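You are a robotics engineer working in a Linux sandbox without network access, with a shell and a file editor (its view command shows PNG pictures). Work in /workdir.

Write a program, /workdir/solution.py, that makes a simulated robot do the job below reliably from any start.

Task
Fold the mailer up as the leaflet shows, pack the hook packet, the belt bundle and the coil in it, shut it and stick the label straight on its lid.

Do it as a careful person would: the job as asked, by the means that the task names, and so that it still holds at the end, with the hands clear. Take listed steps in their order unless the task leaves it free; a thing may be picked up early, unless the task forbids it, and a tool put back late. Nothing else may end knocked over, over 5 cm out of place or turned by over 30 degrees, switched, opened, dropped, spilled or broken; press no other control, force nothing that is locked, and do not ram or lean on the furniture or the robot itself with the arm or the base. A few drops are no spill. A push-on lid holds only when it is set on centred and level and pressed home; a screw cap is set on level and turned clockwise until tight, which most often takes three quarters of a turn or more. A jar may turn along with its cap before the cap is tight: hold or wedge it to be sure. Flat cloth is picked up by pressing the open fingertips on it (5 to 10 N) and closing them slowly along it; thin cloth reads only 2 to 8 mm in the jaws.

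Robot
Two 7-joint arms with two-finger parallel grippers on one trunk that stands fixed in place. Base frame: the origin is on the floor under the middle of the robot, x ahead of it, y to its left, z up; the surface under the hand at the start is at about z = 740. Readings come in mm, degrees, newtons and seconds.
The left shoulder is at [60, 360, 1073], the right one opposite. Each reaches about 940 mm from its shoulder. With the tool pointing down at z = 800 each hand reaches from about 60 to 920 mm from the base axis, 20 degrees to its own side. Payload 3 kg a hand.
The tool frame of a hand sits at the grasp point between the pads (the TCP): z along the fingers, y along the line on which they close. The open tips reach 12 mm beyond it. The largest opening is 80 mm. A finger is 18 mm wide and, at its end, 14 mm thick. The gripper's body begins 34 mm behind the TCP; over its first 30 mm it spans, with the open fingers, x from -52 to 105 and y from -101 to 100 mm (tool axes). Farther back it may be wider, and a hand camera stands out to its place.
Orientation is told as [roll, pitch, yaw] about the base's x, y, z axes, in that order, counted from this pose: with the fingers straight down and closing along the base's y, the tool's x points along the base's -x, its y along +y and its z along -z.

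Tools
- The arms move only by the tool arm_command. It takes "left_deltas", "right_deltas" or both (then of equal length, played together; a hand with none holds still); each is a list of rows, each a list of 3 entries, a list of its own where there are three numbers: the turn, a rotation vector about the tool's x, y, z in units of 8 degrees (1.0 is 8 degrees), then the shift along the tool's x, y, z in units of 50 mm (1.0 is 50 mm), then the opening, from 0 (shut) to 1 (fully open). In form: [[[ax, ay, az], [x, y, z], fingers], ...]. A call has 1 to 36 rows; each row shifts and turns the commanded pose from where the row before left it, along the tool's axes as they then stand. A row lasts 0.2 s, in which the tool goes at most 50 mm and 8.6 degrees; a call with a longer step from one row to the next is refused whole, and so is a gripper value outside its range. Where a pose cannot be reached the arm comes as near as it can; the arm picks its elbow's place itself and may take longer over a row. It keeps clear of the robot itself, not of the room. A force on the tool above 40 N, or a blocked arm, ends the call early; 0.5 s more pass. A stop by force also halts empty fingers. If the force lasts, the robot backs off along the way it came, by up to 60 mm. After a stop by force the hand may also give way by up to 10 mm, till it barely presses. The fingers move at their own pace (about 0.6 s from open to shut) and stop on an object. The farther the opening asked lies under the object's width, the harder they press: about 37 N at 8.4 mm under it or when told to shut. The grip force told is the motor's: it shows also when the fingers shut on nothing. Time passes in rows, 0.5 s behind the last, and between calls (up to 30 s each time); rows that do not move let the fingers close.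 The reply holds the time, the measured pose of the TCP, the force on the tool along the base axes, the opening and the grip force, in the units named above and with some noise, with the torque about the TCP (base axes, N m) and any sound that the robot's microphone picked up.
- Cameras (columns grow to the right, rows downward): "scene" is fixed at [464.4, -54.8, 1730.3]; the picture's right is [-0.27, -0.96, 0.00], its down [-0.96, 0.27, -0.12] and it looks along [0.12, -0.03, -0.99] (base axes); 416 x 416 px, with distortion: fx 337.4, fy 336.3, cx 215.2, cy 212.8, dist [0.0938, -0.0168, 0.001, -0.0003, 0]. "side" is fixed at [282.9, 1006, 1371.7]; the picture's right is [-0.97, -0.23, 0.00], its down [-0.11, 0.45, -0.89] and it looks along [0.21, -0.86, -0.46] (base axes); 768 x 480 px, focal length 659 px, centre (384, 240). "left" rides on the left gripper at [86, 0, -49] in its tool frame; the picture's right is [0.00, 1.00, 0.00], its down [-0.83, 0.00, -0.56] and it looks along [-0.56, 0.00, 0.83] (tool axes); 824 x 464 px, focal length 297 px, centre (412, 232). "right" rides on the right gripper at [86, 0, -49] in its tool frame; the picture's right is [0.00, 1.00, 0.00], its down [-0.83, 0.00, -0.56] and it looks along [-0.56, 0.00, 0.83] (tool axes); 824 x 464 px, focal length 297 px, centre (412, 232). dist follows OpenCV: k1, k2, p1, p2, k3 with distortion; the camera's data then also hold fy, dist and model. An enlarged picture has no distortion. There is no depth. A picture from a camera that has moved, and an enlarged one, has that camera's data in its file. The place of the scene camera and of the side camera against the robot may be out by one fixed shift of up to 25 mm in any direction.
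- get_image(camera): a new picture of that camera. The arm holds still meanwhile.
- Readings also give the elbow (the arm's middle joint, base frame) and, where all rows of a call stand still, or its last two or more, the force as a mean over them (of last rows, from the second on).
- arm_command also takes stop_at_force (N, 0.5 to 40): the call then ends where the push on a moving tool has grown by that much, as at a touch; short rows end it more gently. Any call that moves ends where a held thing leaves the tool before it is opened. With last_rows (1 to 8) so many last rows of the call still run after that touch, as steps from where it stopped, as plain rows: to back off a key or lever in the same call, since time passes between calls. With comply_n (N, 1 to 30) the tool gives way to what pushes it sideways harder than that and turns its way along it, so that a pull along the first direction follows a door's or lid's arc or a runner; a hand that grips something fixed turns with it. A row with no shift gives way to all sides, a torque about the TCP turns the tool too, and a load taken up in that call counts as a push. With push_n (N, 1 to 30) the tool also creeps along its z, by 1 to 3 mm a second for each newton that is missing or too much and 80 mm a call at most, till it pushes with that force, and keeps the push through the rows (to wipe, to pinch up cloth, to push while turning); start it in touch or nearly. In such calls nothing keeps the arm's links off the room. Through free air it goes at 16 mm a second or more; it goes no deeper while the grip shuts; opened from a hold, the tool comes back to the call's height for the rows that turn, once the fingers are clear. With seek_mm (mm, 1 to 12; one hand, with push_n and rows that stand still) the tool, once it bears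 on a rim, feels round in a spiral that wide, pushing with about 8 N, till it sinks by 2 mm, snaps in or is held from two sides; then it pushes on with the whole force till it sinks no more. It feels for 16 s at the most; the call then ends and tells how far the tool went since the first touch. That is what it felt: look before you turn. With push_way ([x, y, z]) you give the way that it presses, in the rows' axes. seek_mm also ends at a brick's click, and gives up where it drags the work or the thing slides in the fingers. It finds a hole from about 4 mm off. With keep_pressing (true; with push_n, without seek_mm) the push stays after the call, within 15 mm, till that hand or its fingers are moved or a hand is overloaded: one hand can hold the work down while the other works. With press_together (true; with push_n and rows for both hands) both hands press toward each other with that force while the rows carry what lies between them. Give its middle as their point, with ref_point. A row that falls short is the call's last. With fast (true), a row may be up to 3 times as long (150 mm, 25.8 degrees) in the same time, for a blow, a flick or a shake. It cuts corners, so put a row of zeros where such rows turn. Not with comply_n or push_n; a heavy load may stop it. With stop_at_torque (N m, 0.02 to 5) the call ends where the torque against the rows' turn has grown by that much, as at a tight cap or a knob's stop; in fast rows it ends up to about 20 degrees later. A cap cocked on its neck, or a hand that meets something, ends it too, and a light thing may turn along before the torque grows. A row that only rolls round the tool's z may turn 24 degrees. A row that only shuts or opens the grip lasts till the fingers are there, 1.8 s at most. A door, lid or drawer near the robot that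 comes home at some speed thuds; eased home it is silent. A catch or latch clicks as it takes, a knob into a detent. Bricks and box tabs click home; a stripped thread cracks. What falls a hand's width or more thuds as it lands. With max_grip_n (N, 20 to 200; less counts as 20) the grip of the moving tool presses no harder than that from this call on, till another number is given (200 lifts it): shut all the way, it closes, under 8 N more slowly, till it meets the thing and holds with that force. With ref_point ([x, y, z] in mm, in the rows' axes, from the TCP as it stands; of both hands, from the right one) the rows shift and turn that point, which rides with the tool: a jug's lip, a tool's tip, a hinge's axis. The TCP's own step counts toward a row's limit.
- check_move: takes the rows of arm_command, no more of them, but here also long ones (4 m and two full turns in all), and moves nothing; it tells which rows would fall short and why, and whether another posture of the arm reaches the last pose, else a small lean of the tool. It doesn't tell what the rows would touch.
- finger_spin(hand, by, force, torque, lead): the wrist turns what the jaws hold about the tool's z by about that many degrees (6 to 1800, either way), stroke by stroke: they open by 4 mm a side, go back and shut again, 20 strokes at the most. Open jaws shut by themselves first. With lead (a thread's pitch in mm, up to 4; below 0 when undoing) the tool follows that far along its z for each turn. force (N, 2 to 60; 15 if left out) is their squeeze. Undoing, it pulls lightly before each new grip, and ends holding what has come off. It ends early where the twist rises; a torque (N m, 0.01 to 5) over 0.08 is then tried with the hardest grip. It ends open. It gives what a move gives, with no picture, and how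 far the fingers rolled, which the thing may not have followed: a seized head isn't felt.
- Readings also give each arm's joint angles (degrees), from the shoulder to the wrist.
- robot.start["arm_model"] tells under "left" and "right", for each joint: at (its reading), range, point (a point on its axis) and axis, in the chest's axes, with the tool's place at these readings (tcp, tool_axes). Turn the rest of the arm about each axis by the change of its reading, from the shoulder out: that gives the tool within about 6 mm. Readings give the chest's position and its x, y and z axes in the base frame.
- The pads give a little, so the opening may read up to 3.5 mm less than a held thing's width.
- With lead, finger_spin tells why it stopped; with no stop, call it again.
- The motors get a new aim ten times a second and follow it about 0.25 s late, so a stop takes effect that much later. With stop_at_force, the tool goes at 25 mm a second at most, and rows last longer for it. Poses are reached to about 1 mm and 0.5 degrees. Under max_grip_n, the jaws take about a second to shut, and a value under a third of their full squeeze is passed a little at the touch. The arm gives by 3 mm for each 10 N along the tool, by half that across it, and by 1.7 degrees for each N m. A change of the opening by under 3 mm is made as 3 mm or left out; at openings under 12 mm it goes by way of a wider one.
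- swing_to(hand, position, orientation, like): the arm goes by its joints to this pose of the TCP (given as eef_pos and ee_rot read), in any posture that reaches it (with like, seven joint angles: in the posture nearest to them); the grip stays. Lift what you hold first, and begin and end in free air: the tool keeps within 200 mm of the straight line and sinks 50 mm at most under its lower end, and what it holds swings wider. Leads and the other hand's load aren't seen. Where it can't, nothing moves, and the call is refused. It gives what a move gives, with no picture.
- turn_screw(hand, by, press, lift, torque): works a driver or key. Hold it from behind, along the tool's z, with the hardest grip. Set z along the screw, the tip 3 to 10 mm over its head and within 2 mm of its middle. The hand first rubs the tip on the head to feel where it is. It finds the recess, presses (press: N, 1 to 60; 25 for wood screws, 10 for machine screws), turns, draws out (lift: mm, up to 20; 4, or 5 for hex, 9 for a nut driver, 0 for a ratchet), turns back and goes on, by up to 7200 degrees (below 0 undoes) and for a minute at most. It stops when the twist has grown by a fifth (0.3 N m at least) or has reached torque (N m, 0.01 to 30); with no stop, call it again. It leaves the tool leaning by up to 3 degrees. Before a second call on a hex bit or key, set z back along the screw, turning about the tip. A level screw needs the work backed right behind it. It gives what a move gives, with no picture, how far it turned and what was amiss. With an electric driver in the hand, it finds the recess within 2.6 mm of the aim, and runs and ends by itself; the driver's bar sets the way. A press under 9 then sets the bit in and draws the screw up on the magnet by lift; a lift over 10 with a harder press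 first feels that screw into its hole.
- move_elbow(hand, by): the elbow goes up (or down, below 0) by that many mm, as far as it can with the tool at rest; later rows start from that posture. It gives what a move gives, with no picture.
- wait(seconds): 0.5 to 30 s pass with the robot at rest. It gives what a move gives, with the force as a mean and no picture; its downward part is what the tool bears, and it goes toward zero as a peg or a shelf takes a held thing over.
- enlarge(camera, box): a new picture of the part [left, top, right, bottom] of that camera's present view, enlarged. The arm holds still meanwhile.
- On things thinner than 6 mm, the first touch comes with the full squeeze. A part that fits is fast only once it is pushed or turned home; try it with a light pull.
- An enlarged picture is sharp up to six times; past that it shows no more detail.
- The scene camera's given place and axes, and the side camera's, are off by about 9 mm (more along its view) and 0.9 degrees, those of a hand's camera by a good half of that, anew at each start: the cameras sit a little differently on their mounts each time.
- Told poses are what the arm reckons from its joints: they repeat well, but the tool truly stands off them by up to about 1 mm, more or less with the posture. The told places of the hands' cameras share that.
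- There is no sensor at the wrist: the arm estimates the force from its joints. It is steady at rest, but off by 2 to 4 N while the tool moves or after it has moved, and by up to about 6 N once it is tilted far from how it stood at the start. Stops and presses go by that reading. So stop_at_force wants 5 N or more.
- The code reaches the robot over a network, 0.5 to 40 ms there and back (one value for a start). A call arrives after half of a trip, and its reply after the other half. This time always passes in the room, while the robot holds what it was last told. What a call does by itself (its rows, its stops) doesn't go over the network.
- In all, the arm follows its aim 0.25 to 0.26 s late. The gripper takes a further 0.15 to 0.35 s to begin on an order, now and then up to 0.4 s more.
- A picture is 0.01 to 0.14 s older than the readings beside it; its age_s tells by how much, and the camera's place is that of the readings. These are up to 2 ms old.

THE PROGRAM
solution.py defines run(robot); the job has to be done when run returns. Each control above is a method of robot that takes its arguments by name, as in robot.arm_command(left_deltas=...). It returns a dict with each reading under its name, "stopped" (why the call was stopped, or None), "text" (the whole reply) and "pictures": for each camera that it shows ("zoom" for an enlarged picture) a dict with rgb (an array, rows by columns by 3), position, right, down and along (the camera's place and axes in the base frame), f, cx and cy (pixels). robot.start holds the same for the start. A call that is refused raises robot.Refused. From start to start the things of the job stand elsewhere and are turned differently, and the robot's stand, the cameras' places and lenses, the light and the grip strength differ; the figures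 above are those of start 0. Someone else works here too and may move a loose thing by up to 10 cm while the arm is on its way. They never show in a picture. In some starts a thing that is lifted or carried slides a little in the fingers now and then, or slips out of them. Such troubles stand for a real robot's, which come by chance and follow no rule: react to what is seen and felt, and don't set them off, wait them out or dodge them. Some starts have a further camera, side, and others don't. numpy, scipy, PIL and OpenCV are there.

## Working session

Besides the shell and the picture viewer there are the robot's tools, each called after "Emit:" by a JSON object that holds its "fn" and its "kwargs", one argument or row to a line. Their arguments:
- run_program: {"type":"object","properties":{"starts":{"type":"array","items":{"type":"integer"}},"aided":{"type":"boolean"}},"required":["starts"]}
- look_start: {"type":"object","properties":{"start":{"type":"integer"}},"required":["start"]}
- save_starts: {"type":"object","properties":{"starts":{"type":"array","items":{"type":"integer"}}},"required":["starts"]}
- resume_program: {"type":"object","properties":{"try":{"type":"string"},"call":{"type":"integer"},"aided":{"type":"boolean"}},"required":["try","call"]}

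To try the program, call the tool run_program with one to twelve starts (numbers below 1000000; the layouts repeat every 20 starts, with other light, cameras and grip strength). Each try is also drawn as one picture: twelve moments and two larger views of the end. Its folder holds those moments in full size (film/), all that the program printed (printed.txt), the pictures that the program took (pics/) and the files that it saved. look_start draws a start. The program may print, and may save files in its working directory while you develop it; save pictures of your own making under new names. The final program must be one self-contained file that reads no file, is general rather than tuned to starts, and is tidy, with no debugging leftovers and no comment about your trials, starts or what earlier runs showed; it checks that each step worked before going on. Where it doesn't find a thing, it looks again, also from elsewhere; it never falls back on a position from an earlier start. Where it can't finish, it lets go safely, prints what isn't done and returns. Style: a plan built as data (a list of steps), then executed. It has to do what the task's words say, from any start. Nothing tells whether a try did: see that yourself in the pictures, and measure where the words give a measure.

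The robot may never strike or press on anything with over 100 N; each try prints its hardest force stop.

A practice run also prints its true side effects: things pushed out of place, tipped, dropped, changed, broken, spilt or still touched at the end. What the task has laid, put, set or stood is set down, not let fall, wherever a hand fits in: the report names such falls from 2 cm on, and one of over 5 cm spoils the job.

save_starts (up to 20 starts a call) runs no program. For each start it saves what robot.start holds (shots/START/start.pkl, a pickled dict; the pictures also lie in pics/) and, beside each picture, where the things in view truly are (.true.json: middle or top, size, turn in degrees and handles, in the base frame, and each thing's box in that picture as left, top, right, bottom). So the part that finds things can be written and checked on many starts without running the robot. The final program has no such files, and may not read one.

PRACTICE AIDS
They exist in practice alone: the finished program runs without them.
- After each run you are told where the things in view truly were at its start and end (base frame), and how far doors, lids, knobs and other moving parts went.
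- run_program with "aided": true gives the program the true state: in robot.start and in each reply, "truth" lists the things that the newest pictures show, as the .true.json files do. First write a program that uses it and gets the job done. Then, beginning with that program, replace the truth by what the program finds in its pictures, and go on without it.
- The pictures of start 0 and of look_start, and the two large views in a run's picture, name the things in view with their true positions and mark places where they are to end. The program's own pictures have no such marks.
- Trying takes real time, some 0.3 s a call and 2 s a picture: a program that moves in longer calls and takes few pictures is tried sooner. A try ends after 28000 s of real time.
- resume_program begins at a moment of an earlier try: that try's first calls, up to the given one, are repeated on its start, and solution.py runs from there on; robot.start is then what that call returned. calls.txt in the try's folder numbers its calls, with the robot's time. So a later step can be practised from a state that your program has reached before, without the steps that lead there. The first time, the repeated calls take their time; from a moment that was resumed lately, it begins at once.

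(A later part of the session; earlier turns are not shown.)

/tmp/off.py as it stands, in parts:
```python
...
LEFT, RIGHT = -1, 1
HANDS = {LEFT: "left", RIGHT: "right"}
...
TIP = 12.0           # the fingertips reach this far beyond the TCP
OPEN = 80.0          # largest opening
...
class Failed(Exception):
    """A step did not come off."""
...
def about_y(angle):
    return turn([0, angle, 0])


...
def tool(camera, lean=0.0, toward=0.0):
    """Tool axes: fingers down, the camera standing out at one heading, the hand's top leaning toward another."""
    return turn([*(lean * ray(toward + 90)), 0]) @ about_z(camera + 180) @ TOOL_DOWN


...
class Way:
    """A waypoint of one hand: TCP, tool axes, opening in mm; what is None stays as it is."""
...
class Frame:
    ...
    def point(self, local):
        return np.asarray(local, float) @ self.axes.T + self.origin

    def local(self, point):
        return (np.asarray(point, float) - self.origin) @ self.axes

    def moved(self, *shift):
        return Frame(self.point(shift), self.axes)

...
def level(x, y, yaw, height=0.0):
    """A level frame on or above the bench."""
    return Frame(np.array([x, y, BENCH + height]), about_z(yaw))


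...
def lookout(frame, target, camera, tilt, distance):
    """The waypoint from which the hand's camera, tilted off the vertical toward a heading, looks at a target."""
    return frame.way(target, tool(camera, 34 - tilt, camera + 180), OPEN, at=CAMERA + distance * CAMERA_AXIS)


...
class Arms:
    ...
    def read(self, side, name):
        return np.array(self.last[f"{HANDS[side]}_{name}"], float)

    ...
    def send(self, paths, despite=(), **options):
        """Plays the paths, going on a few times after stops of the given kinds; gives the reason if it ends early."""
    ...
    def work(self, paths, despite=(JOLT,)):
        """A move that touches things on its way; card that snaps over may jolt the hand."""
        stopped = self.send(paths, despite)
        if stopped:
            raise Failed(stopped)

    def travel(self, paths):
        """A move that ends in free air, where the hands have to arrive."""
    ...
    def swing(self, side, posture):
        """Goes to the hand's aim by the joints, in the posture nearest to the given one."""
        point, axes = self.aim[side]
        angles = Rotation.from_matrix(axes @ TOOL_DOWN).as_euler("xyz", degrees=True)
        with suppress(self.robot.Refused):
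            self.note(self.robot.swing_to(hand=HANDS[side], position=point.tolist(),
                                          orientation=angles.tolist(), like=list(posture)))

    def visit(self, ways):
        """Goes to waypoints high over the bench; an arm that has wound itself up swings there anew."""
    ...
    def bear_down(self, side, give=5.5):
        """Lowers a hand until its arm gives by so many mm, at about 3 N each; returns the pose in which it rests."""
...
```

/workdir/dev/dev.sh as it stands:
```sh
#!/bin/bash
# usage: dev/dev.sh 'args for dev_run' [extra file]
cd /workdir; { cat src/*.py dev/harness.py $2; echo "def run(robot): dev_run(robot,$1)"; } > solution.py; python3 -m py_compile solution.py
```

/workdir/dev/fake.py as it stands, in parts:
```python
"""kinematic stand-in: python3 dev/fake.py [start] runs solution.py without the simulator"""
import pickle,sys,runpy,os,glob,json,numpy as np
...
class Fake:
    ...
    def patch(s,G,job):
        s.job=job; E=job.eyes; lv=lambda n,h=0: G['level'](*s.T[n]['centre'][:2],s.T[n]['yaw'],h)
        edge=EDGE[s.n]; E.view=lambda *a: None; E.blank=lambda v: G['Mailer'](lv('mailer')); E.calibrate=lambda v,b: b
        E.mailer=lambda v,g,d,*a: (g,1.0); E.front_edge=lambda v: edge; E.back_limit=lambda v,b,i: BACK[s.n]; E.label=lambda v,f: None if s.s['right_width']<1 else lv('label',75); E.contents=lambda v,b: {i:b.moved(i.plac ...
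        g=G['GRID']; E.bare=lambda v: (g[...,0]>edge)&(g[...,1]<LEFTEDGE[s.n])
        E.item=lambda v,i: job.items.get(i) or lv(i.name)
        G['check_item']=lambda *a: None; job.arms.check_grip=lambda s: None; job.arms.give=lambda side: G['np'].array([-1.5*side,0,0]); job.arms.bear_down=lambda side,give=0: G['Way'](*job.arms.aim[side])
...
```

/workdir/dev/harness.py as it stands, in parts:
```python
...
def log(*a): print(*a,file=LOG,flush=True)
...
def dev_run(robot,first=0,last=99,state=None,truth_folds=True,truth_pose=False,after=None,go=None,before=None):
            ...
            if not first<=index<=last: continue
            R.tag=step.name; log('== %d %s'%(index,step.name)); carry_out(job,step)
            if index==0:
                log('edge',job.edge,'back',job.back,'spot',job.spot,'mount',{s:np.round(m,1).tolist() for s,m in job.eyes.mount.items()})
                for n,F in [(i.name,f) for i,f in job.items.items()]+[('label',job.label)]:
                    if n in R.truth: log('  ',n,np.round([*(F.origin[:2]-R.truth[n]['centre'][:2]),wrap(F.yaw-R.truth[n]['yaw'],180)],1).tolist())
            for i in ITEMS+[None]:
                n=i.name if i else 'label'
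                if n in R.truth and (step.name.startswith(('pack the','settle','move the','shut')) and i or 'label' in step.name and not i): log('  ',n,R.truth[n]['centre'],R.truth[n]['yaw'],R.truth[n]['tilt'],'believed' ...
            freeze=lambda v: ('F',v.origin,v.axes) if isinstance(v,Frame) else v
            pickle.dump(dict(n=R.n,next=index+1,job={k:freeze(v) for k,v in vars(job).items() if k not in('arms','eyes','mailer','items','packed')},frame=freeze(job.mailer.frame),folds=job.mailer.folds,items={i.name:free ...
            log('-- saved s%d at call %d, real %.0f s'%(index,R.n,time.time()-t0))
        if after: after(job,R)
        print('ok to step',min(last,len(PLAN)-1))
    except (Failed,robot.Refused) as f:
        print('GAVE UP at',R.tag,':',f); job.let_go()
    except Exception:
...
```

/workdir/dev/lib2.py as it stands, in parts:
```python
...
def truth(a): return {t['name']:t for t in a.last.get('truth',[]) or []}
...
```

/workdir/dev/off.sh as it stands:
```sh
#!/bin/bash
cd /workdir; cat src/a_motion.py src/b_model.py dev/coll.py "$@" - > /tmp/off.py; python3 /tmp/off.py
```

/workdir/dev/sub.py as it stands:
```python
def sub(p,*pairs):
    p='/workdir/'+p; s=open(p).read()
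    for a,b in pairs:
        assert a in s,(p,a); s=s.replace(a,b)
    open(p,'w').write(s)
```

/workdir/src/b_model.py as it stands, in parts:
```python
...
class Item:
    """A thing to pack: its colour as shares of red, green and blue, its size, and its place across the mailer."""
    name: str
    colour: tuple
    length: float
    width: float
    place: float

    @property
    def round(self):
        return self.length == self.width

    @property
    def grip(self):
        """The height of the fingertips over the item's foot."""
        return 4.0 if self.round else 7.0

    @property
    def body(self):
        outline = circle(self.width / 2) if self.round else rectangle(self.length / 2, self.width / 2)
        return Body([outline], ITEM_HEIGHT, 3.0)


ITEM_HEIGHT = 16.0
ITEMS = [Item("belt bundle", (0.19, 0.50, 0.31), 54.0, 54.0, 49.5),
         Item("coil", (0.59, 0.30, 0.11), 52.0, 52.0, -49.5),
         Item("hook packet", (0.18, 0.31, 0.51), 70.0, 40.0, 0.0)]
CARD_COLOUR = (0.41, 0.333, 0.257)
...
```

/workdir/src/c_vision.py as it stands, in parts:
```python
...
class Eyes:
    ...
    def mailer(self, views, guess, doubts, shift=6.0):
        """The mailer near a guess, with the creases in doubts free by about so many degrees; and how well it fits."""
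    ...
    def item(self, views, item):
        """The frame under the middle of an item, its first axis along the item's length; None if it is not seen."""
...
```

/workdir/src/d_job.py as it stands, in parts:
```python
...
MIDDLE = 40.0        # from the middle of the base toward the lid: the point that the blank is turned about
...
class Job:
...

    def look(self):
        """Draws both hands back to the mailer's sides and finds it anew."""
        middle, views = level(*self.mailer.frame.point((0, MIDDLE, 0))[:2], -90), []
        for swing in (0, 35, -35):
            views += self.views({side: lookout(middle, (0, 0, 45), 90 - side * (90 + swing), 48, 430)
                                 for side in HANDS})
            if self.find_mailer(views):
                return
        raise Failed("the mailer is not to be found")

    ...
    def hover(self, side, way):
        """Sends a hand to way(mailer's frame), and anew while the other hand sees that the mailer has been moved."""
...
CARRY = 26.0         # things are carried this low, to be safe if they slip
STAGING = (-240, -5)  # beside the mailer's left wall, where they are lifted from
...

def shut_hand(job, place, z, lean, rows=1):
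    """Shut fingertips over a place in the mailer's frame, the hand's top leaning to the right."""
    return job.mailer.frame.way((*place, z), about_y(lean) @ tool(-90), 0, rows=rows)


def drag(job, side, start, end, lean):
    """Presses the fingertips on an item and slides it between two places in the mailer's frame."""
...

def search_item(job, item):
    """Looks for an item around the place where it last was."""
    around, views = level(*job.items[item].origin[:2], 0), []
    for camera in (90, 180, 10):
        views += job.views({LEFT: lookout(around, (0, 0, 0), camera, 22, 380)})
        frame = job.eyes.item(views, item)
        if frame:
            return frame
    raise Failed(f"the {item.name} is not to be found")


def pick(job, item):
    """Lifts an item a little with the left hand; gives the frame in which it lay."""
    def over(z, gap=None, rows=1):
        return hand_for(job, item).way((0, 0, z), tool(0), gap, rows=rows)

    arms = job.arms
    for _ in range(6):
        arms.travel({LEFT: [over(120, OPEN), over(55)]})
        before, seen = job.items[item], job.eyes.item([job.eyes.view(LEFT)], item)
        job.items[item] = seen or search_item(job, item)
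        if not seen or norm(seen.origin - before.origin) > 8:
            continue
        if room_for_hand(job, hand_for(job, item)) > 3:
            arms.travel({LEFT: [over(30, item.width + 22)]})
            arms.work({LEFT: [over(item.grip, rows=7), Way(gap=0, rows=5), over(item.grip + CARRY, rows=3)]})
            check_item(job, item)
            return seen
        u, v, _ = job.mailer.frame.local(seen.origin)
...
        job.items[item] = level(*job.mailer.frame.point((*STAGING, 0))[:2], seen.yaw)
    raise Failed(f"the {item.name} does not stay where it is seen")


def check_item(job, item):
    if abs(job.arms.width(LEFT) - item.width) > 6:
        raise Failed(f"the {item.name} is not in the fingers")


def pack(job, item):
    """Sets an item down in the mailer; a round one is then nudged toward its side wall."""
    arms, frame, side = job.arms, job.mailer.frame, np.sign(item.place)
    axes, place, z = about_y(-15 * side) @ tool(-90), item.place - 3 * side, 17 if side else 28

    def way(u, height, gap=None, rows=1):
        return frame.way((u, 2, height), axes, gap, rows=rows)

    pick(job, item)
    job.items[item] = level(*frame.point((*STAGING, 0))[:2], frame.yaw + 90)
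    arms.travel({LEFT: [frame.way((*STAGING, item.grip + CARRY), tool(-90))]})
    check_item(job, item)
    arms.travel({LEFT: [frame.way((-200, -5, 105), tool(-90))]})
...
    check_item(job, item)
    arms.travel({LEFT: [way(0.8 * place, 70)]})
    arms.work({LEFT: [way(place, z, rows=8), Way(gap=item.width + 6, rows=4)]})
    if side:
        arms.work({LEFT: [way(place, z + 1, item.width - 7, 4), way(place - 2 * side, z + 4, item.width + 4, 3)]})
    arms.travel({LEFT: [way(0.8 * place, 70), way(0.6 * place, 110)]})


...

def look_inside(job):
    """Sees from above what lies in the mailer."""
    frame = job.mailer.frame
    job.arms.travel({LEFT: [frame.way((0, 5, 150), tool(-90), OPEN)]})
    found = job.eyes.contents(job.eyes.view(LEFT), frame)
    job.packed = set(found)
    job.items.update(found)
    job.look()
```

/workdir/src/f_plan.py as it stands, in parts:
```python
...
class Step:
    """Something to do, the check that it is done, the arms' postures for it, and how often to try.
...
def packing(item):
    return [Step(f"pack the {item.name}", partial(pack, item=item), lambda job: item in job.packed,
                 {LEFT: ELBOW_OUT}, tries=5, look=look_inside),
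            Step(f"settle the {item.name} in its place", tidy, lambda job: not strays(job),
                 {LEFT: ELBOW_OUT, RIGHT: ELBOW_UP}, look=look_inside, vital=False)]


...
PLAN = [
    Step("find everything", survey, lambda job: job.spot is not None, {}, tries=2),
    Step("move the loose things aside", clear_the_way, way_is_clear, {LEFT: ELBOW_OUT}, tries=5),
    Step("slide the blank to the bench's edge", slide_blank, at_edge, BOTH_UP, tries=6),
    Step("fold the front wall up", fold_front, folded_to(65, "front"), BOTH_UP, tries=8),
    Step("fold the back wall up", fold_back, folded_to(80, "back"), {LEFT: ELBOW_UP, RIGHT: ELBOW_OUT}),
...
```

```bash
cd /workdir; python3 - <<'E'
import re
exec(open('/workdir/dev/sub.py').read())
s=open('src/d_job.py').read()
a=s.index('def shut_hand'); b=s.index('def search_item')
s=s[:a]+'''def pin(job, side, place, toward):
    """Presses one pad on the item at a place in the mailer's frame; the other finger stands lower, toward one side."""
    arms, axes = job.arms, about_y(15 * toward) @ tool(-90)

    def way(z, rows=1):
        return job.mailer.frame.way((*place, z), axes, 27, at=(0, -toward * np.sign(axes[0, 1]) * 13.5, TIP), rows=rows)

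    arms.travel({side: [way(130), way(50)]})
    if not arms.send({side: [way(12, 22)]}, stop_at_force=6):
        raise Failed("there is nothing under the fingers")
    arms.bear_down(side, 3)


def shift(job, side, *steps):
    """Moves a hand by steps along the mailer's axes."""
    points = job.arms.aim[side][0] + np.cumsum(steps, axis=0) @ job.mailer.frame.axes.T
    job.arms.work({side: [Way(point, rows=8) for point in points]})


'''+s[b:]
a=s.index('def pack(job'); b=s.index('def look_inside')
s=s[:a]+'''def packed_at(job):
    """The u and v of what lies in the mailer."""
    return {item: job.mailer.frame.local(job.items[item].origin)[:2] for item in ITEMS if item in job.packed}


def pack(job, item):
    """Sets an item down in the mailer: the round ones at its two ends, nudged outward, and the packet between them."""
    arms, frame = job.arms, job.mailer.frame
    side = 0 if not item.round else LEFT if sum(u for u, _ in packed_at(job).values()) > 0 else RIGHT
    axes, place, z = about_y(-15 * side) @ tool(-90), 46.5 * side, 17 if side else 28

    def way(u, height, gap=None, rows=1):
        return frame.way((u, 2, height), axes, gap, rows=rows)

    pick(job, item)
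    job.items[item] = level(*frame.point((*STAGING, 0))[:2], frame.yaw + 90)
    arms.travel({LEFT: [frame.way((*STAGING, item.grip + CARRY), tool(-90))]})
    check_item(job, item)
    arms.travel({LEFT: [frame.way((-200, -5, 105), tool(-90))]})
    frame = job.hover(LEFT, lambda frame: frame.way((0.6 * place, 2, 105), axes))
    check_item(job, item)
    arms.travel({LEFT: [way(0.8 * place, 70), way(0.9 * place, 50)]})
    met = arms.send({LEFT: [way(place, z, rows=8)]}, stop_at_force=12)
    arms.work({LEFT: [Way(gap=item.width + 6, rows=4)]})
    if side and not met:
        arms.work({LEFT: [way(place, z + 1, item.width - 7, 4), way(place - 2 * side, z + 4, item.width + 4, 3)]})
    arms.travel({LEFT: [way(0.8 * place, 70), way(0.6 * place, 110)]})


def strays(job):
    """The packed items that lie so near a side wall that a wing of the lid would come down on them."""
    return {item: (u, v) for item, (u, v) in packed_at(job).items() if abs(u) + item.length / 2 > 81}


def draw_in(job):
    """Draws a stray item away from its wall, while the other hand keeps the mailer from sliding along."""
    arms, (item, (u, v)) = job.arms, next(iter(strays(job).items()))
    side = RIGHT if u > 0 else LEFT

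    def backing(out, z):
        return job.mailer.frame.way((-side * (116 + out), 0, z), about_y(-40 * side) @ tool(-90), 0)

    pin(job, side, (u - 8 * side, np.clip(v, -8, 2)), -side)
    arms.travel({-side: [backing(120, 200), backing(50, 60), backing(8, 55)]})
    arms.work({-side: [replace(backing(0, 55), rows=4)]})
    shift(job, side, (side * (74 - item.length / 2) - u, 0, 0), (0, 0, 15))
    arms.travel({-side: [backing(50, 60), backing(120, 200)]})
    shift(job, side, (0, 0, 100))


'''+s[b:]
open('src/d_job.py','w').write(s)
sub('src/d_job.py',
('''        drag(job, LEFT, (min(u + 13, -120), v), (STAGING[0] + 13, STAGING[1]), -22)
''','''        pin(job, LEFT, (min(u - 8, -138), v), LEFT)
        shift(job, LEFT, (STAGING[0] - u, STAGING[1] - v, 0), (0, 0, 100))
'''))
sub('src/b_model.py',
 ('54.0, 54.0, 49.5)','54.0, 54.0)'),('52.0, 52.0, -49.5)','52.0, 52.0)'),('70.0, 40.0, 0.0)','70.0, 40.0)'),('    place: float\n',''),
 ('green and blue, its size, and its place across the mailer."""','green and blue, and its size."""'))
sub('src/f_plan.py',('Step(f"settle the {item.name} in its place", tidy,','Step("keep the side walls free", draw_in,'))
sub('dev/fake.py',("b.moved(i.place,0,0)","b.moved((49,-49,0)[G['ITEMS'].index(i)],0,0)"))
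sub('dev/harness.py',("'settle',","'keep the',"))
E
cat > dev/e8.py <<'E'

S=os.getcwd().split('start')[-1]
def show(job):
    R=job.arms.robot; m=R.truth['mailer']; F=level(*m['centre'][:2],m['yaw'])
    log('  true',{i.name:F.local(R.truth[i.name]['centre']).round(1).tolist() for i in ITEMS if i.name in R.truth})
def before(job,R):
    look_inside(job); log('ITEMS',{i.name:job.mailer.frame.local(f.origin).round(1).tolist() for i,f in job.items.items()},'strays',[i.name for i in strays(job)])
def after(job,R):
    global strays
    u,v,_=job.mailer.frame.local(job.items[ITEMS[0]].origin); big=replace(ITEMS[0],length=68.0)
    strays=lambda job: {big:(u,v)}
    for side,p in PLAN[12].postures.items(): job.arms.swing(side,p)
    draw_in(job); look_inside(job); show(job); log('ITEMS',{i.name:job.mailer.frame.local(f.origin).round(1).tolist() for i,f in job.items.items()})
_shift=shift
def shift(job,side,*steps):
    log('SHIFT',side,np.round(steps,1).tolist())
    for s in steps: _shift(job,side,s); show(job)
E
dev/dev.sh "state='086_start76/s10.pkl',go=12,last=12,before=before,after=after,truth_folds=False" dev/e8.py
```

```text
(no output)
```

Emit:
{"fn": "resume_program", "kwargs": {
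  "try": "086_start76",
  "call": 241,
  "aided": true
}}

```text
start 76: the program ran to its end; ended at 722 s after 56 calls; force stops 1, the hardest at 50 N; side effects: none; picture: runs/090_start76/film.png
truly, at the start (base frame, mm): mailer middle [545.0, -76.0, 741.0], turned -48.0 degrees; hook packet middle [800.0, 319.0, 748.0], turned -174.0 degrees; mailer inside top [548.0, -74.0, 743.0], turned -48.0 degrees; belt bundle middle [548.0, 352.0, 748.0], turned 126.0 degrees; coil middle [490.0, 163.0, 748.0], turned -12.0 degrees; label middle [498.0, -383.0, 815.0], turned -110.0 degrees; mailer right front ear middle [562.0, -227.0, 741.0], turned to -0.0 degrees (shut 90.0, open 0.0); mailer front wall middle [479.0, -135.0, 741.0], turned to 0.0 degrees (shut 90.0, open 0.0); mailer right outer wall middle [637.0, -179.0, 741.0], turned to -0.0 degrees (shut 90.0, open 0.0); mailer right wall top middle [662.0, -207.0, 741.0], turned to 0.0 degrees (shut 90.0, open 0.0); mailer right inner wall middle [687.0, -235.0, 741.0], turned to 0.0 degrees (shut 90.0, open 0.0); label feeder middle [534.0, -396.0, 777.0], turned -110.0 degrees; mailer left lid wing middle [597.0, 128.0, 741.0], turned to 0.0 degrees (shut 90.0, open 0.0); mailer right back ear middle [692.0, -110.0, 741.0], turned to 0.0 degrees (shut 90.0, open 0.0); mailer back wall middle [611.0, -17.0, 741.0], turned to -0.0 degrees (shut 90.0, open 0.0); mailer left back ear middle [527.0, 74.0, 741.0], turned to 0.0 degrees (shut 90.0, open 0.0)
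truly, at the end (base frame, mm): mailer middle [506.0, 127.0, 741.0], turned -90.0 degrees; hook packet middle [691.0, 450.0, 748.0], turned -174.0 degrees; mailer inside top [510.0, 127.0, 743.0], turned -90.0 degrees; belt bundle middle [506.0, 78.0, 751.0], turned 170.0 degrees; coil middle [504.0, 179.0, 751.0], turned -33.0 degrees; label middle [498.0, -383.0, 815.0], turned -110.0 degrees; mailer lid middle [587.0, 127.0, 856.0], turned to -30.1 degrees (shut 90.0, open 0.0); mailer tuck flap middle [630.0, 128.0, 927.0], turned to 0.7 degrees (shut 90.0, open 0.0); mailer right lid wing middle [588.0, 10.0, 856.0], turned to 1.2 degrees (shut 90.0, open 0.0); mailer right wall top middle [507.0, 26.0, 811.0], turned to 81.8 degrees (shut 90.0, open 0.0); mailer left lid wing middle [585.0, 245.0, 856.0], turned to 3.1 degrees (shut 90.0, open 0.0); mailer front wall middle [452.0, 126.0, 776.0], turned to 89.9 degrees (shut 90.0, open 0.0); mailer left wall top middle [505.0, 227.0, 811.0], turned to 84.6 degrees (shut 90.0, open 0.0); mailer back wall middle [560.0, 127.0, 776.0], turned to 89.4 degrees (shut 90.0, open 0.0); mailer right inner wall middle [507.0, 30.0, 778.0], turned to 97.6 degrees (shut 90.0, open 0.0); mailer right outer wall middle [507.0, 23.0, 776.0], turned to 89.7 degrees (shut 90.0, open 0.0)
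truly, parts that move: mailer right front ear turns from 90 (shut) to 0 (open) degrees: -0 at the start, -0 to 90.4 on the way, 89.7 at the end; mailer front wall turns from 90 (shut) to 0 (open) degrees: 0 at the start, 0 to 89.9 on the way, 89.9 at the end; mailer right outer wall turns from 90 (shut) to 0 (open) degrees: -0 at the start, -0 to 90.4 on the way, 89.7 at the end; mailer right wall top turns from 90 (shut) to 0 (open) degrees: 0 at the start, 0 to 81.8 on the way, 81.8 at the end; mailer right inner wall turns from 90 (shut) to 0 (open) degrees: 0 at the start, 0 to 98.1 on the way, 97.6 at the end; mailer left lid wing turns from 90 (shut) to 0 (open) degrees: 0 at the start, 0 to 3.1 on the way, 3.1 at the end; mailer right back ear turns from 90 (shut) to 0 (open) degrees: 0 at the start, 0 to 90.3 on the way, 89.5 at the end; mailer back wall turns from 90 (shut) to 0 (open) degrees: -0 at the start, -0 to 89.4 on the way, 89.4 at the end
GAVE UP at keep the side walls free : a hand did not get where it was sent
```

```bash
cd /workdir; sed -E 's/J\[[^]]*\] ?//g' runs/090_start76/log.txt | grep -vE "^   J|LOOK|views:" | cut -c1-150 | head -70
```

```text
242 606.0 look_inside:1258/before L[-1,-1,1] w80.0 >504,127,741 y-90 t0 fr=90 ba=89 li=-30 Lw=3 Lt=84 Li=95 Rt=81 Ri=98
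ITEMS {'belt bundle': [49.9, 0.9, 0.0], 'coil': [-62.4, -3.8, 0.0], 'hook packet': [-322.5, 189.9, 0.0]} strays ['coil']
== 12 keep the side walls free
247 612.7  L[-2,-1,1] w80.0 >504,127,741 y-90 t0 
248 617.0  R[2,0,-1] w79.8 >504,127,741 y-90 t0 
249 621.3 pin:1153/draw_in L[-1,-2,0] w26.9 >504,127,741 y-90 t0 Lfe=90
250 625.9 pin:1154/draw_in L[-2,-1,3] w27.0 m7 >504,127,741 y-90 t0 Rfe=90 stopped in row 20 (left hand): the force on the tool changed by as much as 
251 627.2 bear_down:319/pin L[-3,0,10] w27.5 m2 >504,127,741 y-90 t0 
252 632.5 draw_in:1248 L[-2,-1,10] w27.4 m2 R[0,0,0] w0.0 >504,127,741 y-90 t0 
253 633.9 draw_in:1249 L[-2,0,9] w27.4 m2 R[0,0,0] w0.0 >504,127,741 y-90 t0 
SHIFT -1 [[14.4, 0.0, 0.0], [0.0, 0.0, 15.0]]
254 636.0 shift:1162/shift L[-1,3,6] w28.0 m3 >504,123,741 y-90 t0 
  true {'belt bundle': [51.0, -0.0, 10.7], 'coil': [-57.0, -1.0, 10.7], 'hook packet': [-327.0, 187.0, 7.7]}
255 638.1 shift:1162/shift L[-1,0,-2] w26.9 >504,126,741 y-90 t0 
  true {'belt bundle': [51.0, -0.0, 10.7], 'coil': [-55.0, -1.0, 10.7], 'hook packet': [-324.0, 187.0, 7.7]}
256 640.5 draw_in:1251 R[0,1,0] w0.0 >504,126,741 y-90 t0 
SHIFT -1 [[0, 0, 100]]
257 642.6 shift:1162/shift L[-2,0,1] w26.9 >504,126,741 y-90 t0 
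  true {'belt bundle': [51.0, -0.0, 10.7], 'coil': [-55.0, -1.0, 10.7], 'hook packet': [-324.0, 187.0, 7.7]}
258 643.9 look_inside:1258 L[-1,-1,0] w80.0 >504,126,741 y-90 t0 
263 650.3  L[0,-2,1] w80.0 >504,126,741 y-90 t0 
264 651.3  R[0,0,0] w79.7 >504,126,741 y-90 t0 
265 655.9 pin:1153/draw_in L[1,1,0] w27.0 >504,126,741 y-90 t0 
266 660.6 pin:1154/draw_in L[0,-1,2] w27.2 m7 >504,126,741 y-90 t0  stopped in row 21 (left hand): the force on the tool changed by as much as was ask
267 661.9 bear_down:319/pin L[-1,0,8] w27.7 m2 >504,126,741 y-90 t0 
268 667.3 draw_in:1248 L[-1,-1,9] w27.5 m2 R[-1,0,0] w0.0 >504,126,741 y-90 t0 
269 668.6 draw_in:1249 L[0,-1,8] w27.5 m2 R[0,1,1] w0.0 >504,126,741 y-90 t0 
SHIFT -1 [[7.5, 0.0, 0.0], [0.0, 0.0, 15.0]]
270 670.7 shift:1162/shift L[0,5,9] w28.5 m2 >505,123,741 y-90 t0 
  true {'belt bundle': [51.0, -0.0, 10.7], 'coil': [-53.0, -1.0, 10.7], 'hook packet': [-327.0, 186.0, 7.7]}
271 672.9 shift:1162/shift L[2,0,-1] w27.0 >505,125,741 y-90 t0 
  true {'belt bundle': [51.0, -0.0, 10.7], 'coil': [-52.0, -1.0, 10.7], 'hook packet': [-325.0, 186.0, 7.7]}
272 675.2 draw_in:1251 R[0,1,1] w0.0 >505,125,741 y-90 t0 
SHIFT -1 [[0, 0, 100]]
273 677.3 shift:1162/shift L[1,0,3] w27.0 >505,125,741 y-90 t0 
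  true {'belt bundle': [51.0, -0.0, 10.7], 'coil': [-52.0, -1.0, 10.7], 'hook packet': [-325.0, 186.0, 7.7]}
274 678.6 look_inside:1258 L[0,0,2] w80.0 >505,125,741 y-90 t0 
   belt bundle [505.0, 74.0, 751.0] 170.0 0 believed [504.  76. 740.]
   coil [504.0, 177.0, 751.0] -33.0 180 believed [499. 176. 740.]
   hook packet [691.0, 450.0, 748.0] -174.0 0 believed [690. 450. 740.]
-- saved s12 at call 278, real 141 s
279 685.3 after:1963 L[1,2,1] w80.0 >505,125,741 y-90 t0 
280 686.3 after:1963 R[1,0,0] w80.0 >505,125,741 y-90 t0 
281 690.6 pin:1153/draw_in R[-2,-1,0] w27.4 >505,125,741 y-90 t0 
282 695.3 pin:1154/draw_in R[1,0,2] w27.4 m8 >505,125,741 y-90 t0  stopped in row 20 (right hand): the force on the tool changed by as much as was ask
283 696.6 bear_down:319/pin R[-1,-2,7] w27.8 m2 >505,125,741 y-90 t0 
284 701.9 draw_in:1248/after L[-3,-2,2] w0.0 R[2,1,6] w27.4 m2 >505,125,741 y-90 t0 
285 703.3 draw_in:1249/after L[-1,0,2] w0.0 R[0,1,8] w27.5 m2 >505,125,741 y-90 t0 
SHIFT 1 [[-9.0, 0.0, 0.0], [0.0, 0.0, 15.0]]
286 705.4 shift:1162/shift R[-1,-6,9] w28.2 m3 >506,128,741 y-90 t0 
  true {'belt bundle': [49.0, -0.0, 10.7], 'coil': [-52.0, -2.0, 10.7], 'hook packet': [-322.0, 185.0, 7.7]}
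287 707.5 shift:1162/shift L[-3,2,8] w0.0 m2 R[1,-3,-5] w27.4 m3 >506,126,741 y-90 t0 
  true {'belt bundle': [49.0, -0.0, 10.7], 'coil': [-52.0, -2.0, 10.7], 'hook packet': [-324.0, 185.0, 7.7]}
288 709.9 draw_in:1251/after L[-1,-1,0] w0.0 >506,127,741 y-90 t0 
SHIFT 1 [[0, 0, 100]]
289 712.0 shift:1162/shift R[-1,0,-1] w27.4 >506,127,741 y-90 t0 
  true {'belt bundle': [49.0, -0.0, 10.7], 'coil': [-52.0, -2.0, 10.7], 'hook packet': [-323.0, 185.0, 7.7]}
290 713.5 look_inside:1258/after L[1,24,5] w76.3 m151 R[-1,-22,-5] w27.4 m13 >506,127,741 y-90 t0  left hand out of reach, approached as far as the ar
291 714.5 look_inside:1258/after L[0,24,4] w76.3 m151 R[0,-22,-5] w27.4 m13 >506,127,741 y-90 t0 
292 715.2 look_inside:1258/after L[0,24,4] w76.3 m151 R[0,-22,-5] w27.4 m13 >506,127,741 y-90 t0  left hand out of reach, approached as far as the arm
293 715.9 look_inside:1258/after L[0,24,4] w76.3 m151 R[0,-22,-5] w27.4 m13 >506,127,741 y-90 t0  left hand out of reach, approached as far as the arm
!! GAVE UP at keep the side walls free : a hand did not get where it was sent
294 717.2 let_go:958 L[0,24,4] w76.3 R[0,-22,-5] w27.4 m13 >506,127,741 y-90 t0 
295 718.8 let_go:960 L[-2,1,1] w79.8 m9 >506,127,741 y-90 t0 
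296 720.5 let_go:958 R[0,0,0] w57.3 >506,127,741 y-90 t0 
297 722.2 let_go:960 R[1,-3,-1] w57.3 m49 >506,127,741 y-90 t0  the right wrist leant on something, up to 38 N stopped in row 7 (left hand): the force
```

```bash
cd /workdir; python3 - <<'E'
exec(open('/workdir/dev/sub.py').read())
sub('src/d_job.py',
('''    shift(job, side, (side * (74 - item.length / 2) - u, 0, 0), (0, 0, 15))
    arms.travel({-side: [backing(50, 60), backing(120, 200)]})
    shift(job, side, (0, 0, 100))
''','''    shift(job, side, (side * (70.5 - item.length / 2) - u, 0, 0))
    arms.travel({-side: [backing(50, 60), backing(150, 200)]})
    shift(job, side, (0, 0, 120))
'''),
('''    def look(self):
        """Draws both hands back to the mailer's sides and finds it anew."""
        middle, views = level(*self.mailer.frame.point((0, MIDDLE, 0))[:2], -90), []
        for swing in (0, 35, -35):
            views += self.views({side: lookout(middle, (0, 0, 45), 90 - side * (90 + swing), 48, 430)
                                 for side in HANDS})
''','''    def beside(self, side, swing=0):
        """The waypoint from which a hand looks at the mailer from its own side."""
        middle = level(*self.mailer.frame.point((0, MIDDLE, 0))[:2], -90)
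        return lookout(middle, (0, 0, 45), 90 - side * (90 + swing), 48, 430)

    def look(self):
        """Draws both hands back to the mailer's sides and finds it anew."""
        views = []
        for swing in (0, 35, -35):
            views += self.views({side: self.beside(side, swing) for side in HANDS})
'''),
('''    frame = job.mailer.frame
    job.arms.travel({LEFT: [frame.way((0, 5, 150), tool(-90), OPEN)]})
''','''    frame = job.mailer.frame
    job.arms.visit({RIGHT: job.beside(RIGHT)})
    job.arms.travel({LEFT: [frame.way((0, 5, 150), tool(-90), OPEN)]})
'''))
E
dev/dev.sh ''; timeout 500 python3 dev/fake.py 3 2>&1 | tail -3; dev/dev.sh 'truth_folds=False'
```

```text
ok to step 19
3 robot time 782 spot (np.int64(460), -10)
```

Emit:
{"fn": "run_program", "kwargs": {
  "starts": [81,83,85,86,87,88,89,90,93,95,97,98],
  "aided": true
}}

```text
start 81: the program ran to its end; ended at 938 s after 373 calls; force stops 0; side effects: none; picture: runs/091_start81/film.png
truly, at the start (base frame, mm): mailer middle [466.0, -123.0, 741.0], turned -63.0 degrees; hook packet middle [448.0, 198.0, 748.0], turned -96.0 degrees; mailer inside top [469.0, -121.0, 743.0], turned -63.0 degrees; belt bundle middle [646.0, 270.0, 748.0], turned -29.0 degrees; coil middle [550.0, 214.0, 748.0], turned 22.0 degrees; label middle [628.0, -425.0, 815.0], turned -108.0 degrees; mailer right inner wall middle [563.0, -312.0, 741.0], turned to 0.0 degrees (shut 90.0, open 0.0); mailer right wall top middle [546.0, -279.0, 741.0], turned to 0.0 degrees (shut 90.0, open 0.0); label feeder middle [664.0, -437.0, 777.0], turned -108.0 degrees; mailer right outer wall middle [529.0, -245.0, 741.0], turned to -0.0 degrees (shut 90.0, open 0.0); mailer right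 back ear middle [600.0, -193.0, 741.0], turned to 0.0 degrees (shut 90.0, open 0.0); mailer right front ear middle [445.0, -273.0, 741.0], turned to -0.0 degrees (shut 90.0, open 0.0); mailer left lid wing middle [568.0, 62.0, 741.0], turned to 0.0 degrees (shut 90.0, open 0.0); mailer right lid wing middle [675.0, -147.0, 741.0], turned to 0.0 degrees (shut 90.0, open 0.0); mailer back wall middle [545.0, -82.0, 741.0], turned to -0.0 degrees (shut 90.0, open 0.0); mailer left back ear middle [486.0, 27.0, 741.0], turned to 0.0 degrees (shut 90.0, open 0.0)
truly, at the end (base frame, mm): mailer middle [458.0, -12.0, 741.0], turned -92.0 degrees; hook packet middle [459.0, -15.0, 751.0], turned -2.0 degrees; mailer inside top [462.0, -12.0, 743.0], turned -92.0 degrees; belt bundle middle [458.0, -68.0, 751.0], turned 14.0 degrees; coil middle [460.0, 41.0, 751.0], turned 66.0 degrees; label middle [457.0, -32.0, 810.0], turned -92.0 degrees; mailer lid middle [458.0, -12.0, 808.0], turned to 91.5 degrees (shut 90.0, open 0.0); mailer right wall top middle [455.0, -112.0, 811.0], turned to 82.5 degrees (shut 90.0, open 0.0); mailer left wall top middle [461.0, 88.0, 811.0], turned to 84.7 degrees (shut 90.0, open 0.0); mailer right lid wing middle [457.0, -102.0, 783.0], turned to 94.6 degrees (shut 90.0, open 0.0); mailer back wall middle [511.0, -14.0, 776.0], turned to 91.0 degrees (shut 90.0, open 0.0); mailer front wall middle [403.0, -11.0, 776.0], turned to 89.3 degrees (shut 90.0, open 0.0); mailer tuck flap middle [406.0, -11.0, 775.0], turned to 88.1 degrees (shut 90.0, open 0.0); mailer right inner wall middle [455.0, -109.0, 777.0], turned to 96.8 degrees (shut 90.0, open 0.0); mailer right outer wall middle [455.0, -116.0, 776.0], turned to 89.6 degrees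 (shut 90.0, open 0.0); mailer right front ear middle [424.0, -111.0, 775.0], turned to 89.5 degrees (shut 90.0, open 0.0)
truly, parts that move: mailer right inner wall turns from 90 (shut) to 0 (open) degrees: 0 at the start, 0 to 109.6 on the way, 96.8 at the end; mailer right wall top turns from 90 (shut) to 0 (open) degrees: 0 at the start, -0.7 to 99.2 on the way, 82.5 at the end; mailer right outer wall turns from 90 (shut) to 0 (open) degrees: -0 at the start, -5.6 to 90.3 on the way, 89.6 at the end; mailer right back ear turns from 90 (shut) to 0 (open) degrees: 0 at the start, -68.1 to 150.7 on the way, 89.5 at the end; mailer right front ear turns from 90 (shut) to 0 (open) degrees: -0 at the start, -0.1 to 161.4 on the way, 89.5 at the end; mailer left lid wing turns from 90 (shut) to 0 (open) degrees: 0 at the start, -1.8 to 158.5 on the way, 93 at the end; mailer right lid wing turns from 90 (shut) to 0 (open) degrees: 0 at the start, -0.4 to 163.4 on the way, 94.6 at the end; mailer back wall turns from 90 (shut) to 0 (open) degrees: -0 at the start, -0.4 to 92.6 on the way, 91 at the end
ok to step 19

start 83: the program ran to its end; ended at 990 s after 398 calls; force stops 3, the hardest at 40 N; side effects: none; picture: runs/091_start83/film.png
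truly, at the start (base frame, mm): mailer middle [570.0, -25.0, 741.0], turned 71.0 degrees; hook packet middle [390.0, 428.0, 748.0], turned 131.0 degrees; mailer inside top [566.0, -24.0, 743.0], turned 71.0 degrees; belt bundle middle [669.0, 289.0, 748.0], turned 164.0 degrees; coil middle [565.0, 273.0, 748.0], turned 50.0 degrees; label middle [572.0, -390.0, 815.0], turned -60.0 degrees; mailer left front ear middle [611.0, -171.0, 741.0], turned to -0.0 degrees (shut 90.0, open 0.0); mailer right lid wing middle [443.0, 144.0, 741.0], turned to 0.0 degrees (shut 90.0, open 0.0); mailer front wall middle [653.0, -54.0, 741.0], turned to 0.0 degrees (shut 90.0, open 0.0); mailer right back ear middle [529.0, 121.0, 741.0], turned to 0.0 degrees (shut 90.0, open 0.0); label feeder middle [605.0, -371.0, 777.0], turned -60.0 degrees; mailer left outer wall middle [525.0, -155.0, 741.0], turned to -0.0 degrees (shut 90.0, open 0.0); mailer left wall top middle [512.0, -191.0, 741.0], turned to 0.0 degrees (shut 90.0, open 0.0); mailer left inner wall middle [500.0, -226.0, 741.0], turned to 0.0 degrees (shut 90.0, open 0.0); mailer right inner wall middle [640.0, 176.0, 741.0], turned to 0.0 degrees (shut 90.0, open 0.0); mailer right wall top middle [628.0, 141.0, 741.0], turned to 0.0 degrees (shut 90.0, open 0.0)
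truly, at the end (base frame, mm): mailer middle [449.0, -13.0, 741.0], turned -92.0 degrees; hook packet middle [450.0, -18.0, 751.0], turned 178.0 degrees; mailer inside top [453.0, -13.0, 743.0], turned -92.0 degrees; belt bundle middle [446.0, -71.0, 751.0], turned -75.0 degrees; coil middle [451.0, 40.0, 751.0], turned 94.0 degrees; label middle [447.0, -34.0, 810.0], turned -92.0 degrees; mailer lid middle [449.0, -13.0, 808.0], turned to 91.5 degrees (shut 90.0, open 0.0); mailer right wall top middle [445.0, -113.0, 811.0], turned to 84.0 degrees (shut 90.0, open 0.0); mailer left wall top middle [453.0, 87.0, 811.0], turned to 87.2 degrees (shut 90.0, open 0.0); mailer right lid wing middle [447.0, -103.0, 783.0], turned to 93.3 degrees (shut 90.0, open 0.0); mailer front wall middle [395.0, -11.0, 776.0], turned to 89.3 degrees (shut 90.0, open 0.0); mailer tuck flap middle [398.0, -11.0, 775.0], turned to 88.2 degrees (shut 90.0, open 0.0); mailer back wall middle [502.0, -15.0, 776.0], turned to 91.0 degrees (shut 90.0, open 0.0); mailer right inner wall middle [445.0, -109.0, 777.0], turned to 95.4 degrees (shut 90.0, open 0.0); mailer right outer wall middle [445.0, -116.0, 776.0], turned to 89.6 degrees (shut 90.0, open 0.0); mailer right front ear middle [415.0, -112.0, 775.0], turned to 89.5 degrees (shut 90.0, open 0.0)
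truly, parts that move: mailer left front ear turns from 90 (shut) to 0 (open) degrees: -0 at the start, -0 to 162.6 on the way, 89.5 at the end; mailer right lid wing turns from 90 (shut) to 0 (open) degrees: 0 at the start, -1.2 to 164 on the way, 93.3 at the end; mailer front wall turns from 90 (shut) to 0 (open) degrees: 0 at the start, 0 to 129.7 on the way, 89.3 at the end; mailer right back ear turns from 90 (shut) to 0 (open) degrees: 0 at the start, -67.2 to 150.2 on the way, 89.5 at the end; mailer left outer wall turns from 90 (shut) to 0 (open) degrees: -0 at the start, -0.5 to 90.4 on the way, 89.6 at the end; mailer left wall top turns from 90 (shut) to 0 (open) degrees: 0 at the start, 0 to 99.2 on the way, 87.2 at the end; mailer left inner wall turns from 90 (shut) to 0 (open) degrees: 0 at the start, 0 to 107.4 on the way, 92.2 at the end; mailer right inner wall turns from 90 (shut) to 0 (open) degrees: 0 at the start, 0 to 110.1 on the way, 95.4 at the end
Trouble at 'pack the belt bundle': stopped in row 4 (left hand): the held thing left the tool; the commanded pose is now the measured one
ok to step 19

start 85: the program ran to its end; ended at 1111 s after 471 calls; force stops 8, the hardest at 40 N; side effects: none; picture: runs/091_start85/film.png
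truly, at the start (base frame, mm): mailer middle [474.0, -111.0, 741.0], turned -86.0 degrees; hook packet middle [418.0, 236.0, 748.0], turned -163.0 degrees; mailer inside top [478.0, -111.0, 743.0], turned -86.0 degrees; belt bundle middle [637.0, 129.0, 748.0], turned 68.0 degrees; coil middle [380.0, 138.0, 748.0], turned -50.0 degrees; label middle [549.0, -457.0, 815.0], turned -66.0 degrees; mailer right outer wall middle [484.0, -249.0, 741.0], turned to -0.0 degrees (shut 90.0, open 0.0); mailer right wall top middle [487.0, -286.0, 741.0], turned to 0.0 degrees (shut 90.0, open 0.0); mailer right front ear middle [396.0, -241.0, 741.0], turned to -0.0 degrees (shut 90.0, open 0.0); mailer right inner wall middle [490.0, -323.0, 741.0], turned to 0.0 degrees (shut 90.0, open 0.0); mailer right back ear middle [570.0, -228.0, 741.0], turned to 0.0 degrees (shut 90.0, open 0.0); mailer left inner wall middle [459.0, 102.0, 741.0], turned to 0.0 degrees (shut 90.0, open 0.0); mailer front wall middle [386.0, -117.0, 741.0], turned to 0.0 degrees (shut 90.0, open 0.0); label feeder middle [584.0, -442.0, 777.0], turned -66.0 degrees; mailer left wall top middle [461.0, 64.0, 741.0], turned to 0.0 degrees (shut 90.0, open 0.0); mailer left back ear middle [552.0, 19.0, 741.0], turned to 0.0 degrees (shut 90.0, open 0.0)
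truly, at the end (base frame, mm): mailer middle [454.0, -13.0, 741.0], turned -93.0 degrees; hook packet middle [455.0, -16.0, 751.0], turned 178.0 degrees; mailer inside top [458.0, -13.0, 743.0], turned -93.0 degrees; belt bundle middle [454.0, -71.0, 751.0], turned 112.0 degrees; coil middle [457.0, 38.0, 751.0], turned -8.0 degrees; label middle [453.0, -33.0, 810.0], turned -93.0 degrees; mailer lid middle [454.0, -13.0, 808.0], turned to 91.5 degrees (shut 90.0, open 0.0); mailer right wall top middle [449.0, -113.0, 811.0], turned to 85.9 degrees (shut 90.0, open 0.0); mailer left wall top middle [458.0, 87.0, 811.0], turned to 81.7 degrees (shut 90.0, open 0.0); mailer right lid wing middle [451.0, -104.0, 783.0], turned to 92.0 degrees (shut 90.0, open 0.0); mailer back wall middle [507.0, -15.0, 776.0], turned to 91.0 degrees (shut 90.0, open 0.0); mailer front wall middle [399.0, -10.0, 776.0], turned to 89.3 degrees (shut 90.0, open 0.0); mailer tuck flap middle [402.0, -10.0, 775.0], turned to 88.1 degrees (shut 90.0, open 0.0); mailer right inner wall middle [449.0, -109.0, 777.0], turned to 93.5 degrees (shut 90.0, open 0.0); mailer right outer wall middle [449.0, -116.0, 776.0], turned to 89.6 degrees (shut 90.0, open 0.0); mailer right front ear middle [419.0, -111.0, 775.0], turned to 89.5 degrees (shut 90.0, open 0.0)
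truly, parts that move: mailer right outer wall turns from 90 (shut) to 0 (open) degrees: -0 at the start, -6 to 90.4 on the way, 89.6 at the end; mailer right wall top turns from 90 (shut) to 0 (open) degrees: 0 at the start, -0.6 to 99.1 on the way, 85.9 at the end; mailer right front ear turns from 90 (shut) to 0 (open) degrees: -0 at the start, -0 to 159.7 on the way, 89.5 at the end; mailer right inner wall turns from 90 (shut) to 0 (open) degrees: 0 at the start, 0 to 109.2 on the way, 93.5 at the end; mailer right back ear turns from 90 (shut) to 0 (open) degrees: 0 at the start, -59.6 to 148.4 on the way, 89.5 at the end; mailer left inner wall turns from 90 (shut) to 0 (open) degrees: 0 at the start, 0 to 110 on the way, 97.7 at the end; mailer front wall turns from 90 (shut) to 0 (open) degrees: 0 at the start, 0 to 126.1 on the way, 89.3 at the end; mailer left wall top turns from 90 (shut) to 0 (open) degrees: 0 at the start, 0 to 99.2 on the way, 81.7 at the end
Trouble at 'slide the blank to the bench's edge': the blank is not between the fingers
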